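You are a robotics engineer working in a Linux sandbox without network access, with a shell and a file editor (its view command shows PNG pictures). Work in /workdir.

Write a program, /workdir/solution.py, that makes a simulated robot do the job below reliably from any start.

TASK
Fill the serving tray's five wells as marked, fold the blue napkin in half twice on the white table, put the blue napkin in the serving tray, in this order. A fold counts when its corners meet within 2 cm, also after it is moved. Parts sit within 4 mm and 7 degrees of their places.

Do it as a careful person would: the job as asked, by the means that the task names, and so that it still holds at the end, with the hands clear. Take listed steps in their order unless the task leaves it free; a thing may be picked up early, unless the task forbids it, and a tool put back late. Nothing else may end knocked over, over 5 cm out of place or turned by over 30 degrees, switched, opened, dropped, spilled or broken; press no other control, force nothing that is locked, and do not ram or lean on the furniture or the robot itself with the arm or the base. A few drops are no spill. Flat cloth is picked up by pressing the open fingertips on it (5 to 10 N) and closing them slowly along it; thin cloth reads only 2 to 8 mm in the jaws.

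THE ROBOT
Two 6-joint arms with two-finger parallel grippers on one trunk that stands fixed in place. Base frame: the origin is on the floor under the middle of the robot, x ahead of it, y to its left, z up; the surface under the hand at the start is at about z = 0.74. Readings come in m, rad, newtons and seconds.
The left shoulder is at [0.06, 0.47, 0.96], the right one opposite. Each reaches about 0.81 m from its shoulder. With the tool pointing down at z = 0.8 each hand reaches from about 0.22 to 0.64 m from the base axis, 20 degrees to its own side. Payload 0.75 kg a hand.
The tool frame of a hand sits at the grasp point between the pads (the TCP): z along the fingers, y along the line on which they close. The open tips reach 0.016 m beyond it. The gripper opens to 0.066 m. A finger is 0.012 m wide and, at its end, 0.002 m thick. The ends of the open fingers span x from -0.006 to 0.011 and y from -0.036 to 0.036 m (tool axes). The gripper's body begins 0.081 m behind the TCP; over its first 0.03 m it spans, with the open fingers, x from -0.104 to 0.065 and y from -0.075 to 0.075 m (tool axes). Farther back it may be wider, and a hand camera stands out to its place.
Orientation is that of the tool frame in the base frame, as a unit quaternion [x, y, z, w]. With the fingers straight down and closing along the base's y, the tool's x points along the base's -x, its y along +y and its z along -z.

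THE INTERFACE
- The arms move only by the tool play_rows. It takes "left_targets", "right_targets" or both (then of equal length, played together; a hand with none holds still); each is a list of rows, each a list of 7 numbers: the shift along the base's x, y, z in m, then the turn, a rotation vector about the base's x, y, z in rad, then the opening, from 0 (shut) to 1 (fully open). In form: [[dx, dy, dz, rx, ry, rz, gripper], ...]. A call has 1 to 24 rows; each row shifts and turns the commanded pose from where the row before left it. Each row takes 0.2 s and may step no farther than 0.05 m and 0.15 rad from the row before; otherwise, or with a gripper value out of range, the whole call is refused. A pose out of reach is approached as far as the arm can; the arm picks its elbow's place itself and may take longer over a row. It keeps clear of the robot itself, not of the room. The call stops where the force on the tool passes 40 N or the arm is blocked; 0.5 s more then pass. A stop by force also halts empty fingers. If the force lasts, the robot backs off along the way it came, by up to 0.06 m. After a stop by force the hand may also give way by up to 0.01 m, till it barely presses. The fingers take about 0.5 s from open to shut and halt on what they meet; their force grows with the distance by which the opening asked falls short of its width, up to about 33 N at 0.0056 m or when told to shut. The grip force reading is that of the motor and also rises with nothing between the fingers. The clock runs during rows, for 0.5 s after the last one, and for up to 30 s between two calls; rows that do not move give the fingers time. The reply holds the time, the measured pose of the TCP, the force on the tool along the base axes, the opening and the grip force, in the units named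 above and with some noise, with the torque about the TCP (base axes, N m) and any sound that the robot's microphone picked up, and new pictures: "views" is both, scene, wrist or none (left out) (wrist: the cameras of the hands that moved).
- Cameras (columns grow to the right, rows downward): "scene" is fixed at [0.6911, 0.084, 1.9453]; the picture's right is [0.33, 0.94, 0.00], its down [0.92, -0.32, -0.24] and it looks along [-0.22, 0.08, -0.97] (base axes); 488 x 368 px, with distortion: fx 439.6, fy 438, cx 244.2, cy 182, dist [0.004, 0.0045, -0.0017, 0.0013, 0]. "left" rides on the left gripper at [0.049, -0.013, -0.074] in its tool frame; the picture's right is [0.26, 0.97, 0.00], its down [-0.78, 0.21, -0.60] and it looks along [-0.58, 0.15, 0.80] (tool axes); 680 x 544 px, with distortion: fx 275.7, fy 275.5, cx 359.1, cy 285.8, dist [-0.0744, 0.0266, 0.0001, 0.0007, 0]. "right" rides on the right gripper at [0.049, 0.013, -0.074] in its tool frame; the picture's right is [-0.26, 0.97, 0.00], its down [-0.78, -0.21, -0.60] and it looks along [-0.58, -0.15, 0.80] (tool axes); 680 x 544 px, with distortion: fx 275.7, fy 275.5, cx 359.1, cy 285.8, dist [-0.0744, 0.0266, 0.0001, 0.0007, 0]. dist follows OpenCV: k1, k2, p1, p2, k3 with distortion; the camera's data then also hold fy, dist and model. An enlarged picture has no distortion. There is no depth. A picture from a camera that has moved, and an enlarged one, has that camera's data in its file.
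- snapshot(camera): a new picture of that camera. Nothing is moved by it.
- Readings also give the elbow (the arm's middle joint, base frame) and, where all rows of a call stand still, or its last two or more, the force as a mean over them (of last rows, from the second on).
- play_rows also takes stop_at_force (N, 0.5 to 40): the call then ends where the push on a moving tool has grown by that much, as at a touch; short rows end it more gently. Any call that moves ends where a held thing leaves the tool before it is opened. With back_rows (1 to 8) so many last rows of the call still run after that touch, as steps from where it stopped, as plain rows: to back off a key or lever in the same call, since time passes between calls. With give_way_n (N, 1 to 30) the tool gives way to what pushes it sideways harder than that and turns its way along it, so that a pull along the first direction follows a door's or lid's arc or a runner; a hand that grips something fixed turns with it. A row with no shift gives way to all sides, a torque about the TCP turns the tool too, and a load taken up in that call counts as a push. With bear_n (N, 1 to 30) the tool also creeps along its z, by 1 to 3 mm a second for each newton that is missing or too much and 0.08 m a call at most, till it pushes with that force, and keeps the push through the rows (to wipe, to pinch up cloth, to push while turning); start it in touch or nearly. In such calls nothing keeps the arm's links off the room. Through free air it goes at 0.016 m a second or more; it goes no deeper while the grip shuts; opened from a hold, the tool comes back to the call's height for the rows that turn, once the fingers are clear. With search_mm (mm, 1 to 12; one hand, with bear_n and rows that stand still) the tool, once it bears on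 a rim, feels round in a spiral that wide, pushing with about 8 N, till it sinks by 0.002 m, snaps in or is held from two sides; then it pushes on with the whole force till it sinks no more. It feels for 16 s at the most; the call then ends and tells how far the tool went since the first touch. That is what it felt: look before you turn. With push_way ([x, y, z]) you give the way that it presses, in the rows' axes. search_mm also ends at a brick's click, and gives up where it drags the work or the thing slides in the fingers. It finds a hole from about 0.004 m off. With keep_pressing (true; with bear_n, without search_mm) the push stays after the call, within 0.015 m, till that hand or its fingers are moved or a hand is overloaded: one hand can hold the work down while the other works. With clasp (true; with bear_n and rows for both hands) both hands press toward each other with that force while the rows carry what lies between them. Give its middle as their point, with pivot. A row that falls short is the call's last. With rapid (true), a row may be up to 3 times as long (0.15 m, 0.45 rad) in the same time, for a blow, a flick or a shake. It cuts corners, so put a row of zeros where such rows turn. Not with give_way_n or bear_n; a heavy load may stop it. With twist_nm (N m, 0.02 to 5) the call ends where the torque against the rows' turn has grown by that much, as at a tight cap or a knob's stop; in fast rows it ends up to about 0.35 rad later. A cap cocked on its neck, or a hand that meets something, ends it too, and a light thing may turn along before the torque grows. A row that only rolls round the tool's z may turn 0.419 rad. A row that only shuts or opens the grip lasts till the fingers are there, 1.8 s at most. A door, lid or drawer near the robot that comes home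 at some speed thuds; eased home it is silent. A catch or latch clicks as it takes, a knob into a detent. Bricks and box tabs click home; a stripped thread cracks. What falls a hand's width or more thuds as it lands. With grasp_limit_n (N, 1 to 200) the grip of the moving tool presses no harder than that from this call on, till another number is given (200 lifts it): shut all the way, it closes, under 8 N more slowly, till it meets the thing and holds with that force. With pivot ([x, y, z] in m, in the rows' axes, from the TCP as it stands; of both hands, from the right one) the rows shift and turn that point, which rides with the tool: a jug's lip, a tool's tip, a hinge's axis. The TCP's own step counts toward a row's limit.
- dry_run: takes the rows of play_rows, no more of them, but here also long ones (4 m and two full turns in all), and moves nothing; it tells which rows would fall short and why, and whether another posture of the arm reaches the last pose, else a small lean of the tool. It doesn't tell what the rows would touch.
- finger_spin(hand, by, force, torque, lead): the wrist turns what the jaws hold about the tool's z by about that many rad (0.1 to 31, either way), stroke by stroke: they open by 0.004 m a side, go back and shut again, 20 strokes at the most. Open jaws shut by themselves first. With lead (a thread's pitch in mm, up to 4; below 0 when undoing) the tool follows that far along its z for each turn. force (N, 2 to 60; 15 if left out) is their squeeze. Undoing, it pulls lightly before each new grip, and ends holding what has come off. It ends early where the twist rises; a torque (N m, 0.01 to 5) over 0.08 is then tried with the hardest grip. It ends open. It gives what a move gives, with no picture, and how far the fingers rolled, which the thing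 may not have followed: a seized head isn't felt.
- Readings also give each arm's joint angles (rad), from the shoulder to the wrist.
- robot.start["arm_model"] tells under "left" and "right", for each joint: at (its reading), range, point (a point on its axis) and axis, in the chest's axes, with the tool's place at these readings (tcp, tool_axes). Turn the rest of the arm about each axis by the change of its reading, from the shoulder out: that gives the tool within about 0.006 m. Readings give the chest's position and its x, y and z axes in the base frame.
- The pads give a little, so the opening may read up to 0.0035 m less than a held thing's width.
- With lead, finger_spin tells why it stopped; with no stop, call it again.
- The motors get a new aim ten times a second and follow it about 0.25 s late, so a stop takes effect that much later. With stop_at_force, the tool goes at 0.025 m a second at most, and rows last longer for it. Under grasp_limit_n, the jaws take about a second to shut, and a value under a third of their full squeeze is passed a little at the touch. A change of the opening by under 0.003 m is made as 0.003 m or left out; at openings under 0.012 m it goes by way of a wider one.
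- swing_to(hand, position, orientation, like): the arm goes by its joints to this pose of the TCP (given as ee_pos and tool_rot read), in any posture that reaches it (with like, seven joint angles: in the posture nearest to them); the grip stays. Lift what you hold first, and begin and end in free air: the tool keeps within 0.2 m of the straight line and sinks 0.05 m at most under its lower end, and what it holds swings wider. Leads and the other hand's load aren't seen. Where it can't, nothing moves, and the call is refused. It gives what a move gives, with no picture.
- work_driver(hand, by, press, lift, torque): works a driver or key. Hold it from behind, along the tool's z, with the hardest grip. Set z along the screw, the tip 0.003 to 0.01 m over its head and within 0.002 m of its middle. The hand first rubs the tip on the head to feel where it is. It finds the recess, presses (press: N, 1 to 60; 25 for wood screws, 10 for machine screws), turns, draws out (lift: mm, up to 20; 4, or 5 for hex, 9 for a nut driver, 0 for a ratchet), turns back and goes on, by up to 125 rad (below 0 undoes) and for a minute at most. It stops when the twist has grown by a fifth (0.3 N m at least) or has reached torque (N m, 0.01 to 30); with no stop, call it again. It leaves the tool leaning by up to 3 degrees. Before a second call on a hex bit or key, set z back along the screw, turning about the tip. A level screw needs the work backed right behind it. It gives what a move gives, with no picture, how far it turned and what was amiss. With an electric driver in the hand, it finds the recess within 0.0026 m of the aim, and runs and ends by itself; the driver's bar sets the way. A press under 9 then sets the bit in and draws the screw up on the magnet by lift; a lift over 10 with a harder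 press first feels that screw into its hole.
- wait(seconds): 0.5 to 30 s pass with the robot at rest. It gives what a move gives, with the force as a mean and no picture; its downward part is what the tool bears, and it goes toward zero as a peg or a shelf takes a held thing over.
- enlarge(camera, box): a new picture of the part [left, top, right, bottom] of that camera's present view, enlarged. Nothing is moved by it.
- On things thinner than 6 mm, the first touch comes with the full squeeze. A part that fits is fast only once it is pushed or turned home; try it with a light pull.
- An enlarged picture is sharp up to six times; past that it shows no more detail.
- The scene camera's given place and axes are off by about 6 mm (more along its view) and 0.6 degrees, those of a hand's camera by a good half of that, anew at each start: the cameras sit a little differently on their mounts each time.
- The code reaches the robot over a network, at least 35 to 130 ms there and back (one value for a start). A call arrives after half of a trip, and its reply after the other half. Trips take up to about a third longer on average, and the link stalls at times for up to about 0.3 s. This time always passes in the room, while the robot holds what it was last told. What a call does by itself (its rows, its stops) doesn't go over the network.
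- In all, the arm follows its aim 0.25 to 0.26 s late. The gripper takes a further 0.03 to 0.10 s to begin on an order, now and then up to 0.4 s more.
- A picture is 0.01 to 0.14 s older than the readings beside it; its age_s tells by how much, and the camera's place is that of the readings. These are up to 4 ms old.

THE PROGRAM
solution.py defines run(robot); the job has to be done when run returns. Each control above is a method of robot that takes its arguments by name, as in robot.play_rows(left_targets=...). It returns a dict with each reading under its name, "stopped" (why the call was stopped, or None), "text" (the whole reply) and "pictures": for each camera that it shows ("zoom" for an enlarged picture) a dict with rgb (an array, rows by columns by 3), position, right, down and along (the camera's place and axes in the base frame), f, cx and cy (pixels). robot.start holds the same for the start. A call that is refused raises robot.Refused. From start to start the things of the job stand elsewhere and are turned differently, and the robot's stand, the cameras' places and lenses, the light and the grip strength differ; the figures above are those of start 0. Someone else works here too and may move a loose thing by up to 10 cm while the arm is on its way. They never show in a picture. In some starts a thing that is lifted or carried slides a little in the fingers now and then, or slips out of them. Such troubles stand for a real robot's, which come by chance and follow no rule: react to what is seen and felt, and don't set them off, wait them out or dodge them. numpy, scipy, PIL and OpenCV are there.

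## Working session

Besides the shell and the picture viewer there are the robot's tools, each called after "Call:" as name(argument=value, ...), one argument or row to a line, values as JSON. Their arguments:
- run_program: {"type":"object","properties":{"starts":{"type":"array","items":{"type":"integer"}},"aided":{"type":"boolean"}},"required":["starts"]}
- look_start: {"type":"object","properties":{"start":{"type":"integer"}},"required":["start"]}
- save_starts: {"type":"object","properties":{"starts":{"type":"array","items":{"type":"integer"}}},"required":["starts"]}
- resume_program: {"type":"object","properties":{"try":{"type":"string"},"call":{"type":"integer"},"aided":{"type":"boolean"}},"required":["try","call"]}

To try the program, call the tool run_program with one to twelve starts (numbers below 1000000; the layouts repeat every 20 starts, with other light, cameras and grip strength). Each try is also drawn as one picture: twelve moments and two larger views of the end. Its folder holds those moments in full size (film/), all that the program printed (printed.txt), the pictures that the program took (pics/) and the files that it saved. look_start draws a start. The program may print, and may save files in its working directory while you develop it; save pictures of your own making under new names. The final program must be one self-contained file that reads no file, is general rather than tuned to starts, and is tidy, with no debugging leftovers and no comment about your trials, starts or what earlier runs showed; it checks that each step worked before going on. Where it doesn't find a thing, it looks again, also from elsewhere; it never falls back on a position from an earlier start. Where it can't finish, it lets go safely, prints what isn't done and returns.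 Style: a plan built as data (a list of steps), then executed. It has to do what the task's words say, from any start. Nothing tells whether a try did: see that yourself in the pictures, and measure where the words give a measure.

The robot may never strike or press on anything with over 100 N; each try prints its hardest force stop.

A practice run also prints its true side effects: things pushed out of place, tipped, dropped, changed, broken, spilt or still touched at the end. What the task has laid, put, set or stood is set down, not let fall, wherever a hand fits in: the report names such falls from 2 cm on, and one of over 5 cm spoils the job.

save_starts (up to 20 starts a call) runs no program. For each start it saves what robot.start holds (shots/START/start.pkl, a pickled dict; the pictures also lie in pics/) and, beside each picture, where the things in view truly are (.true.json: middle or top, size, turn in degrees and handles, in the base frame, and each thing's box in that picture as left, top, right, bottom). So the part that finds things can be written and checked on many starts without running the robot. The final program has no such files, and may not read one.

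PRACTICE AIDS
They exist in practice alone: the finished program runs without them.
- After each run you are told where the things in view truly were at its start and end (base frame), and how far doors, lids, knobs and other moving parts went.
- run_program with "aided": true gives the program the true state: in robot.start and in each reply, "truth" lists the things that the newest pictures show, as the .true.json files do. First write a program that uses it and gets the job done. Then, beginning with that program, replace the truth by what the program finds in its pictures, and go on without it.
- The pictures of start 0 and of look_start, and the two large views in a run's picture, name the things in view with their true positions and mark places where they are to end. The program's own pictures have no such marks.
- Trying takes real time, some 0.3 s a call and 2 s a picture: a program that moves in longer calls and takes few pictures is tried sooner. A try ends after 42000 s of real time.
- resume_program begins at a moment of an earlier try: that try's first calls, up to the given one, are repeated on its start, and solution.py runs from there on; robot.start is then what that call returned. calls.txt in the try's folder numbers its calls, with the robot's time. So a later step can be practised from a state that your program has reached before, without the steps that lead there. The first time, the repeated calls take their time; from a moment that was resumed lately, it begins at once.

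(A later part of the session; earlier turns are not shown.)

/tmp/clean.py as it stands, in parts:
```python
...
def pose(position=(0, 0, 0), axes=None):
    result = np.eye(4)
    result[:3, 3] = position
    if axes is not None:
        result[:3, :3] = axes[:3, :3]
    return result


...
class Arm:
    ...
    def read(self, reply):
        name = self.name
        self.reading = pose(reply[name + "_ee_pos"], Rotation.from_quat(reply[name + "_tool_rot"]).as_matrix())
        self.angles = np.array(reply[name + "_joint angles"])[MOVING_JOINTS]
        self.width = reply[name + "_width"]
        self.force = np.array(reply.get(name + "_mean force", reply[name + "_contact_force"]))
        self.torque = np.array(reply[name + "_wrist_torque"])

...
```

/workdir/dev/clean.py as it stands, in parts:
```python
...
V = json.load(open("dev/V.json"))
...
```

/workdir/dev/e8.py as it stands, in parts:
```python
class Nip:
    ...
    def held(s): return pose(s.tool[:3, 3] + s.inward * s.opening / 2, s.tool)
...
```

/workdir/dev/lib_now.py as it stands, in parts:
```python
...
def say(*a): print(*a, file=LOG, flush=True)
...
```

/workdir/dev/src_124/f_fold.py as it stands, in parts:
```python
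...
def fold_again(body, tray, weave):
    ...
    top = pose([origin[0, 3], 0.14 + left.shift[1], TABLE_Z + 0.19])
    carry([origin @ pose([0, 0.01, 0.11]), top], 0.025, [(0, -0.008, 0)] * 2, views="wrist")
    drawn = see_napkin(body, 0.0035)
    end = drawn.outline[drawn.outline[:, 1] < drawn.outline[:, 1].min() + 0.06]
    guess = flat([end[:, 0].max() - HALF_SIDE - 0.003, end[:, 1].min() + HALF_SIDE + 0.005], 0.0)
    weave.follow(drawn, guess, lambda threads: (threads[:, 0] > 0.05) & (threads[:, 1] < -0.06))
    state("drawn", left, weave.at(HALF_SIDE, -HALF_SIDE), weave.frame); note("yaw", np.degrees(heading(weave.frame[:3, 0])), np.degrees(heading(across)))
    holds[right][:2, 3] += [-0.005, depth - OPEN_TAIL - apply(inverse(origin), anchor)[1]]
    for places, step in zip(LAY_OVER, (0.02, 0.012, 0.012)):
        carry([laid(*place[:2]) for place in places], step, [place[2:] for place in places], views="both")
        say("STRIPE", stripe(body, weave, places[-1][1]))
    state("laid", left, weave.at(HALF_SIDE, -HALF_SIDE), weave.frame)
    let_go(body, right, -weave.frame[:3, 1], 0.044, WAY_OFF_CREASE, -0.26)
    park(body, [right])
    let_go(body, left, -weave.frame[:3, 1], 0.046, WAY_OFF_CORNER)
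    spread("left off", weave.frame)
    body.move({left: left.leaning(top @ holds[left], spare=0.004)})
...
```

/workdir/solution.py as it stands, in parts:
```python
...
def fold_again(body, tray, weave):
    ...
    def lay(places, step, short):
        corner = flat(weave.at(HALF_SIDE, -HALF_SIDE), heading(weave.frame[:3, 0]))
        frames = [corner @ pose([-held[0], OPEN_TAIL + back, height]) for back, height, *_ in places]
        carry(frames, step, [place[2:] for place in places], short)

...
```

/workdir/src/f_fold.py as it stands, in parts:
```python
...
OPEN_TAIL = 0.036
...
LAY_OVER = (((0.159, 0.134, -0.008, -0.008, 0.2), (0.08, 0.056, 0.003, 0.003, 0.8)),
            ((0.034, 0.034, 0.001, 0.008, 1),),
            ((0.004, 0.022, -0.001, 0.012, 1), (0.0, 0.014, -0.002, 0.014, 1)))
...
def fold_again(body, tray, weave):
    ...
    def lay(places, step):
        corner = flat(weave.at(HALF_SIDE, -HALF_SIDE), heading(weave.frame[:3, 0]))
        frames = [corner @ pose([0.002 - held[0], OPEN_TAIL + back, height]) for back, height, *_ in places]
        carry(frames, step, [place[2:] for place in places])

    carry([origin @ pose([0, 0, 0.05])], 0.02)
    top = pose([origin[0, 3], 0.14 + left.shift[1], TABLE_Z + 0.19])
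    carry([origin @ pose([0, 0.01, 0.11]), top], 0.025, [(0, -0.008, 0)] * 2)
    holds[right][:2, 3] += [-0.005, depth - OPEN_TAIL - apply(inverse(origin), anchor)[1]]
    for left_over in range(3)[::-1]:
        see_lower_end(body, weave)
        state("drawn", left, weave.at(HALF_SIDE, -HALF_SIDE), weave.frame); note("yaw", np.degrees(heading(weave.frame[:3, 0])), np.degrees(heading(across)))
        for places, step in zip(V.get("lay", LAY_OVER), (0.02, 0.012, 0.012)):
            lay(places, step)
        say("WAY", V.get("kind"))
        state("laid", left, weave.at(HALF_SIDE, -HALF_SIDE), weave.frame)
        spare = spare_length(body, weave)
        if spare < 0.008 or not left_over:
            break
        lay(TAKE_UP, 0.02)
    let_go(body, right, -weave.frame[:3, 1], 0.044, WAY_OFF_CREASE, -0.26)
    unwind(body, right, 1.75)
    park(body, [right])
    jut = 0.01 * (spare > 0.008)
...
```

```bash
cd /workdir && sed -n 120,220p runs/132_start552/log.txt | cut -c1-220
```

```text
    hands 60 [-118, 3, -2] [-111.  -39.  -21.] [-80.  26. 106.]
[71] t=141.9 (353) | r [373.   42.1 787.2] e[ 4.1 -8.1 -6.9] F[ 2.  6. -5.] w1.9 
    test lift 1.9
[72] t=143.1 (358) | r [371.7  43.6 798.8] e[ 4.8 -7.  -5.4] F[ 1.  1. -5.] w1.9 | l [488.3  72.8 798.9] e[ 1.1  0.3 -1.8] F[ 7. -6. -5.] w1.9 
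    hands 60 [-114, -14, -3] [-116.  -41.  -14.] [-63.  29.  89.]
[73] t=145.6 (367) | r [369.5 136.7 933.7] e[ 2.4 -5.9 -2.2] F[ -5. -15.  -1.] w1.9 | l [485.9 165.4 938.1] e[-1.4 -0.4 -2.6] F[ 8. -4. -3.] w1.9 
    hands 62 [-113, -14, -8] [-127.  -54.   -6.] [-37.  54.  56.]
AT drawn tip off [-20, 214, 187] corners from goal [[11, 239, 202], [-3, 6, 1], [-1, 1, 2], [4, 234, 204]] top 0.945 w 1.9
    yaw 5.61059979799051 -0.3996897869687889
[76] t=149.1 (380) | r [367.8  19.2 807.4] e[ 5.3 -8.3 -5.8] F[ 4.  9. -5.] w1.9 | l [482.1  63.5 809.4] e[-1.6 -1.8  1.5] F[-7.  6.  4.] w1.9 
    hands 50 [-114, -31, -4] [-134.  -29.    4.] [-71.  22.  91.]
[77] t=151.0 (387) | r [369.3 -20.1 794.4] e[ 2.4 -4.  -1.9] F[ 4.  8. -5.] w1.9 | l [486.9  18.8 786.2] e[-1.2 -0.3  0. ] F[-7.  8.  3.] w1.9 
    hands 42 [-117, -26, 6] [-145.  -29.   17.] [-92.  18. 111.]
[78] t=152.7 (394) | r [370.8 -47.7 782.4] e[ 0.8 -0.8  0.1] F[1. 2. 4.] w1.9 | l [492.2 -16.7 769. ] e[ 0.8 -1.9  2.9] F[-10.  11.   4.] w1.9 
    hands 39 [-121, -18, 12] [-151.  -32.   25.] [-112.   19.  130.]
WAY plain
AT laid tip off [-29, 35, 16] corners from goal [[-8, 64, 34], [-1, 8, 1], [2, 4, 1], [-9, 51, 39]] top 0.781 w 1.9
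STRIPE 20.4 0.25
[79] t=156.7 (409) | r [353.5 142.3 929.4] e[ 2.9 -7.3 -3.5] F[ -3. -14.  -0.] w1.9 | l [471.8 178.6 934.8] e[-1.9 -0.1 -3. ] F[ 9. -3. -1.] w1.9 
    hands 63 [-117, -21, -9] [-124.  -47.   -7.] [-35.  50.  52.]
AT drawn tip off [-26, 225, 183] corners from goal [[2, 255, 197], [-3, 6, 1], [-1, 2, 2], [-4, 246, 201]] top 0.942 w 1.9
    yaw 6.908989827214397 -0.3996897869687889
[82] t=159.9 (421) | r [364.   20.6 807.3] e[ 4.2 -7.3 -5.9] F[ 4.  8. -5.] w1.9 | l [478.9  65.9 808.8] e[-1.2 -2.6  0.9] F[-8.  6.  2.] w1.9 
    hands 50 [-115, -32, -4] [-133.  -28.    4.] [-72.  21.  92.]
[83] t=161.7 (429) | r [367.7 -18.7 794. ] e[ 2.5 -3.  -2.2] F[ 5.  7. -6.] w1.9 | l [485.1  22.3 786.9] e[-0.4  0.   0.8] F[-8.  7.  3.] w1.9 
    hands 42 [-117, -28, 5] [-146.  -28.   19.] [-94.  18. 112.]
[84] t=163.4 (435) | r [370.3 -48.6 782.8] e[ 1.4 -2.3  0.5] F[1. 0. 2.] w1.9 | l [490.3 -12.8 768.4] e[ 0.7 -1.3  2.2] F[-9.  9.  4.] w1.9 
    hands 38 [-120, -23, 13] [-151.  -30.   26.] [-114.   17.  131.]
WAY plain
AT laid tip off [-29, 36, 16] corners from goal [[-7, 64, 34], [1, 8, 1], [4, 3, 2], [-9, 52, 38]] top 0.781 w 1.9
STRIPE 18.9 0.24
[85] t=167.3 (448) | r [348.6 143.4 929.2] e[ 3.4 -6.2 -3.7] F[ -5. -13.   1.] w1.9 | l [465.9 181.2 935.7] e[-1.6 -0.3 -2. ] F[ 8. -4. -2.] w1.9 
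    hands 62 [-116, -22, -10] [-123.  -46.   -7.] [-35.  48.  52.]
AT drawn tip off [-27, 224, 184] corners from goal [[1, 253, 198], [-4, 6, 1], [0, 1, 2], [-5, 245, 202]] top 0.943 w 1.9
    yaw 8.098159192556318 -0.3996897869687889
[88] t=170.5 (459) | r [361.4  21.4 807.2] e[ 3.7 -8.2 -6. ] F[ 4.  9. -5.] w1.9 | l [475.6  69.7 809.7] e[-1.6 -3.   1.8] F[-6.  6.  2.] w1.9 
    hands 52 [-114, -35, -5] [-133.  -26.    4.] [-72.  21.  91.]
[89] t=172.4 (465) | r [366.5 -16.9 794.3] e[ 2.5 -3.  -2. ] F[ 4.  7. -5.] w1.9 | l [482.4  26.  785.8] e[-1.  -0.5 -0.4] F[-8.  8.  3.] w1.9 
    hands 41 [-116, -30, 7] [-145.  -26.   19.] [-96.  17. 113.]
[90] t=174.1 (472) | r [370.  -46.9 783.5] e[ 1.8 -2.4  1.3] F[1. 2. 3.] w1.9 | l [488.9  -8.8 768. ] e[ 0.7 -1.7  1.9] F[-8.  9.  5.] w1.9 
    hands 38 [-119, -25, 14] [-152.  -28.   27.] [-115.   17.  130.]
WAY plain
AT laid tip off [-29, 35, 15] corners from goal [[-7, 64, 34], [0, 7, 1], [4, 3, 2], [-10, 53, 38]] top 0.781 w 1.9
STRIPE 17.9 0.24
[91] t=175.5 (477) | r [383.8 -64.4 780.9] e[-0.2 -0.5 -3.7] F[ 3.  6. -6.] w43.8 
    NAPKIN opened [[514, -1, 774], [528, -56, 741], [532, -60, 742], [513, -14, 778]] 0.778 0.26 d03 d12 d01 d23 d02 d13 14 6 66 61 69 58
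[92] t=178.0 (485) | r [ 392.5 -114.7  849.6] e[ 2.8 -5.  -5. ] F[ 1. -1. -4.] w43.8 
    wrist [-81.4  23.2 105.1]
    hands 84 [-96, -95, 80] [-152.  -28.   27.] [-81.  23. 105.]
[93] t=181.5 (493) | r [ 245.2 -507.2  994.7] e[ 4.8 -7.1 -5. ] F[-4.  2. -3.] w43.8 
[94] t=182.9 (498) | l [492.3 -25.8 780.9] e[ 1.2  1.8 -0.3] F[-9. 10.  3.] w46.1 
    NAPKIN opened [[541, -55, 749], [529, -56, 741], [533, -60, 742], [532, -77, 741]] 0.768 0.27 d03 d12 d01 d23 d02 d13 25 6 14 17 12 21
[95] t=185.6 (502) | l [497.8 -80.3 846.6] e[ 0.1  0.4 -2.7] F[ 2. -2. -4.] w46.1 
    wrist [-158.9  -32.6   38.2]
    hands 398 [-264, -417, 143] [-159.  -33.   38.] [-3. 80.  6.]
SPREAD left off 23 [[11, -1, 7], [-2, 2, 1], [2, -2, 2], [-2, -19, 1]] at [532, -42] top 0.768 0.27
[96] t=187.6 (503) | l [489.4 166.5 940.3] e[ 2.1  0.7 -0.4] F[ 8. -4. -1.] w46.1 
[97] t=191.1 (505) | l [357.9 247.3 999.9] e[-2.1 -2.7  0. ] F[ 6. -6.  1.] w46.1 
[98] t=194.9 (507) | l [239.5 559.6 999.5] e[-0.7 -0.1 -0.4] F[5. 1. 2.] w46.1 | r [ 239.8 -501.5  998.6] e[-0.6 -1.5 -1.2] F[4. 0. 2.] w43.8 
    square [186, 185]
DONE
```

```bash
cd /workdir && python3 dev/t140.py 132; cat dev/t140.py
```

```text
549 | slack tip 34 low 8,0 s 33 || 11 [[4,6],[-7,3]] 0.763
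551 | plain tip 37 low 5,1 s 32 || 12 [[8,5],[-4,2]] 0.766
552 | plain tip 35 low 0,6 s 20 | plain tip 36 low 2,6 s 19 | plain tip 35 low 2,5 s 18 || 23 [[11,-1],[-2,-19]] 0.768
553 | plain tip 37 low 3,-1 s 31 || 12 [[9,3],[-3,2]] 0.766
554 | slack tip 36 low 7,2 s 32 || 11 [[5,5],[-5,1]] 0.765
557 | plain tip 37 low 4,2 s 31 || 9 [[5,-3],[-4,-5]] 0.767
560 | slack tip 37 low 5,-1 s 31 || 13 [[8,5],[-4,4]] 0.766
562 | slack tip 36 low 7,3 s 32 || 12 [[6,1],[-6,-3]] 0.766
564 | slack tip 36 low -0,0 s 34 || 17 [[16,4],[2,0]] 0.766
565 | slack tip 39 low 1,1 s 32 || 14 [[12,4],[1,3]] 0.766
567 | plain tip 38 low 2,1 s 33 || 14 [[13,4],[1,3]] 0.765
574 | plain tip 37 low 4,0 s 31 || 7 [[4,2],[-3,0]] 0.766
"""one line per run with each lay-over: t140.py RUN"""
import sys,re,ast,glob,numpy as np
for d in sorted(glob.glob(f'/workdir/runs/{sys.argv[1]}_start*')):
    t=open(d+'/log.txt').read(); o=d[-3:]
    for k,tip,c,top,s,w in re.findall(r'WAY (\S+)\nAT laid tip off (\[.*?\]) corners from goal (\[\[.*?\]\]) top (\S+).*\nSTRIPE (\S+) (\S+)',t):
        l=np.array(ast.literal_eval(c))[1:3,:2].mean(0); o+=f' | {k} tip {ast.literal_eval(tip)[1]} low {l[0]:.0f},{l[1]:.0f} s {float(s):.0f}{"?" if float(w)<0.2 else ""}'
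    b=re.findall(r'SPREAD left off (\d+) (\[\[.*?\]\]).*top (\S+)',t)
    if b: o+=f' || {b[-1][0]} {np.array(ast.literal_eval(b[-1][1]))[[0,3],:2].tolist()} {b[-1][2]}'
    print(o.replace(', ',','),*re.findall('TROUBLE.*|CRASH.*',t))
```

```bash
cd /workdir && python3 - <<'E'
p='src/f_fold.py'; t=open(p).read()
t=t.replace('zip(V.get("lay", LAY_OVER), (0.02','zip(LAY_OVER, (0.02').replace('        say("WAY", V.get("kind"))\n','        say("WAY", "plain")\n')
t=t.replace('pose([0.002 - held[0], OPEN_TAIL + back, height])','pose([-held[0], OPEN_TAIL + back, height])')
open(p,'w').write(t)
E
python3 dev/clean.py && grep -n "V\.\|V\[" solution.py; cp solution.py dev/solution_133.py; python3 -m pyflakes solution.py 2>&1 | head; diff dev/solution_119.py solution.py
```

```text
clean 2331 lines; longest 120 ; left over: []
python3.13: No module named pyflakes
1260c1260
< def unwind(body, arm):
---
> def unwind(body, arm, most=1.4):
1262c1262
<     if abs(arm.angles[3]) > 1.4:
---
>     if abs(arm.angles[3]) > most:
1856c1856
< def let_go(body, arm, outward, opening, way_off=((0, 0.03), (0, 0.08))):
---
> def let_go(body, arm, outward, opening, way_off=((0, 0.03), (0, 0.08)), veer=0.0):
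1859c1859
<     Then the hand leaves by these steps outward and up.
---
>     Then the hand leaves by these steps outward and up, and turns about the vertical by veer as it rises.
1865c1865,1866
<     away = [arm.leaning(pose(out * outward + height * UP) @ tools[-1], spare=0.004) for out, height in way_off]
---
>     steps = [np.r_[out * outward + height * UP, veer * max(0, height) / way_off[-1][1] * UP] for out, height in way_off]
>     away = [arm.leaning(nudged(tools[-1], step, apply(tools[-1], TIP)), spare=0.004) for step in steps]
2035,2040c2036,2043
< # Stretches of the way down as the end is laid over. A place tells how far short of its goal and how high the left hand
< # is, then how far ahead of it and above it the right hand is. That one leaves slack, or the lower layer would turn.
< # Last comes the share of STEEPER by which the left hand has turned, so that the held tail will fall off its finger.
< LAY_OVER = (((0.144, 0.156, -0.011, -0.008, 0.2), (0.051, 0.07, 0.0, 0.003, 0.8)),
<             ((0.026, 0.046, -0.002, 0.008, 1),),
<             ((0.001, 0.022, -0.004, 0.012, 1), (-0.003, 0.014, -0.005, 0.014, 1)))
---
> # Stretches of the way as the end is laid over. A place tells how far short of its goal and how high the left hand is,
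> # then how far ahead of it and above it the right hand is. That one leaves slack, or the lower layer would turn. Last
> # comes the share of STEEPER by which the left hand has turned, so that the held tail will fall off its finger.
> # The way is low: cloth that sags between the hands and the fold would roll the fold too far, and it never rolls back.
> LAY_OVER = (((0.159, 0.134, -0.008, -0.008, 0.2), (0.08, 0.056, 0.003, 0.003, 0.8)),
>             ((0.034, 0.034, 0.001, 0.008, 1),),
>             ((0.004, 0.022, -0.001, 0.012, 1), (0.0, 0.014, -0.002, 0.014, 1)))
> TAKE_UP = ((0.029, 0.046, 0.001, 0.008, 1), (0.054, 0.07, 0.003, 0.003, 0.8), (0.192, 0.187, -0.008, -0.008, 0))
2100a2104,2123
> def spare_length(body, weave):
>     """How much of the laid layer juts out before the left fingertips, told by where its last light stripe lies."""
>     view, spares = body.hand_view(body.left), np.arange(-0.017, 0.031, 0.0005)
>     backs = HALF_SIDE - weave.threads[:, 1].max() + CHECK_PITCH / 2 - OPEN_TAIL - spares
>     across, along = weave.frame[:3, 0], weave.frame[:3, 1] - 0.09 * UP
>     points = apply(body.left.tool, TIP) + grid(np.linspace(0.008, 0.016, 5), backs) @ [across, along]
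>     red, _, blue = (view.colour(view.project(points)) / view.whites).T
>     blueness = ((blue - red) / (blue + red + 0.02)).reshape(5, -1).mean(0)
>     paleness = np.convolve(blueness, np.repeat([1 / 8, -1 / 10, 1 / 8], [8, 20, 8]), "valid")
>     return spares[18 + paleness.argmax()] if paleness.max() > 0.2 else spares[-18]
> 
> 
> def see_lower_end(body, weave):
>     """Finds the frame of the strip's right end, which lies on the table while the hands hold up the other one."""
>     drawn = see_napkin(body, 0.0035)
>     end = drawn.outline[drawn.outline[:, 1] < drawn.outline[:, 1].min() + 0.06]
>     guess = flat([end[:, 0].max() - HALF_SIDE - 0.003, end[:, 1].min() + HALF_SIDE + 0.005], 0.0)
>     weave.follow(drawn, guess, lambda threads: (threads[:, 0] > 0.05) & (threads[:, 1] < -0.06))
> 
> 
2102c2125,2128
<     """Lifts the strip's left end by both corners, draws the strip along, and lays that end over on the other one."""
---
>     """Lifts the strip's left end by both corners, draws the strip along, and lays that end over on the other one.
> 
>     If the left hand's camera shows that the end would miss its place, it is taken up and laid anew.
>     """
2113c2139
<     def carry(frames, step, changes=((0, 0, 0),), **options):
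---
>     def carry(frames, step, changes=((0, 0, 0),)):
2119c2145
<         body.travel(goals, step=step, **options)
---
>         body.travel(goals, step=step, views="wrist")
2122c2148
<     def laid(back, height):
---
>     def lay(places, step):
2124c2150,2151
<         return corner @ pose([0.002 - held[0], OPEN_TAIL + back, height])
---
>         frames = [corner @ pose([-held[0], OPEN_TAIL + back, height]) for back, height, *_ in places]
>         carry(frames, step, [place[2:] for place in places])
2126c2153
<     carry([origin @ pose([0, 0, 0.05])], 0.02, views="wrist")
---
>     carry([origin @ pose([0, 0, 0.05])], 0.02)
2128,2132c2155
<     carry([origin @ pose([0, 0.01, 0.11]), top], 0.025, [(0, -0.008, 0)] * 2, views="wrist")
<     drawn = see_napkin(body, 0.0035)
<     end = drawn.outline[drawn.outline[:, 1] < drawn.outline[:, 1].min() + 0.06]
<     guess = flat([end[:, 0].max() - HALF_SIDE - 0.003, end[:, 1].min() + HALF_SIDE + 0.005], 0.0)
<     weave.follow(drawn, guess, lambda threads: (threads[:, 0] > 0.05) & (threads[:, 1] < -0.06))
---
>     carry([origin @ pose([0, 0.01, 0.11]), top], 0.025, [(0, -0.008, 0)] * 2)
2134,2136c2157,2166
<     for places, step in zip(LAY_OVER, (0.02, 0.012, 0.012)):
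<         carry([laid(*place[:2]) for place in places], step, [place[2:] for place in places], views="both")
<     let_go(body, right, -weave.frame[:3, 1], 0.044, WAY_OFF_CREASE)
---
>     for left_over in range(3)[::-1]:
>         see_lower_end(body, weave)
>         for places, step in zip(LAY_OVER, (0.02, 0.012, 0.012)):
>             lay(places, step)
>         spare = spare_length(body, weave)
>         if spare < 0.008 or not left_over:
>             break
>         lay(TAKE_UP, 0.02)
>     let_go(body, right, -weave.frame[:3, 1], 0.044, WAY_OFF_CREASE, -0.26)
>     unwind(body, right, 1.75)
2138c2168,2169
<     let_go(body, left, -weave.frame[:3, 1], 0.046, WAY_OFF_CORNER)
---
>     jut = 0.01 * (spare > 0.008)
>     let_go(body, left, -weave.frame[:3, 1], 0.046, [(out + jut, max(0.002, up - jut)) for out, up in WAY_OFF_CORNER])
```

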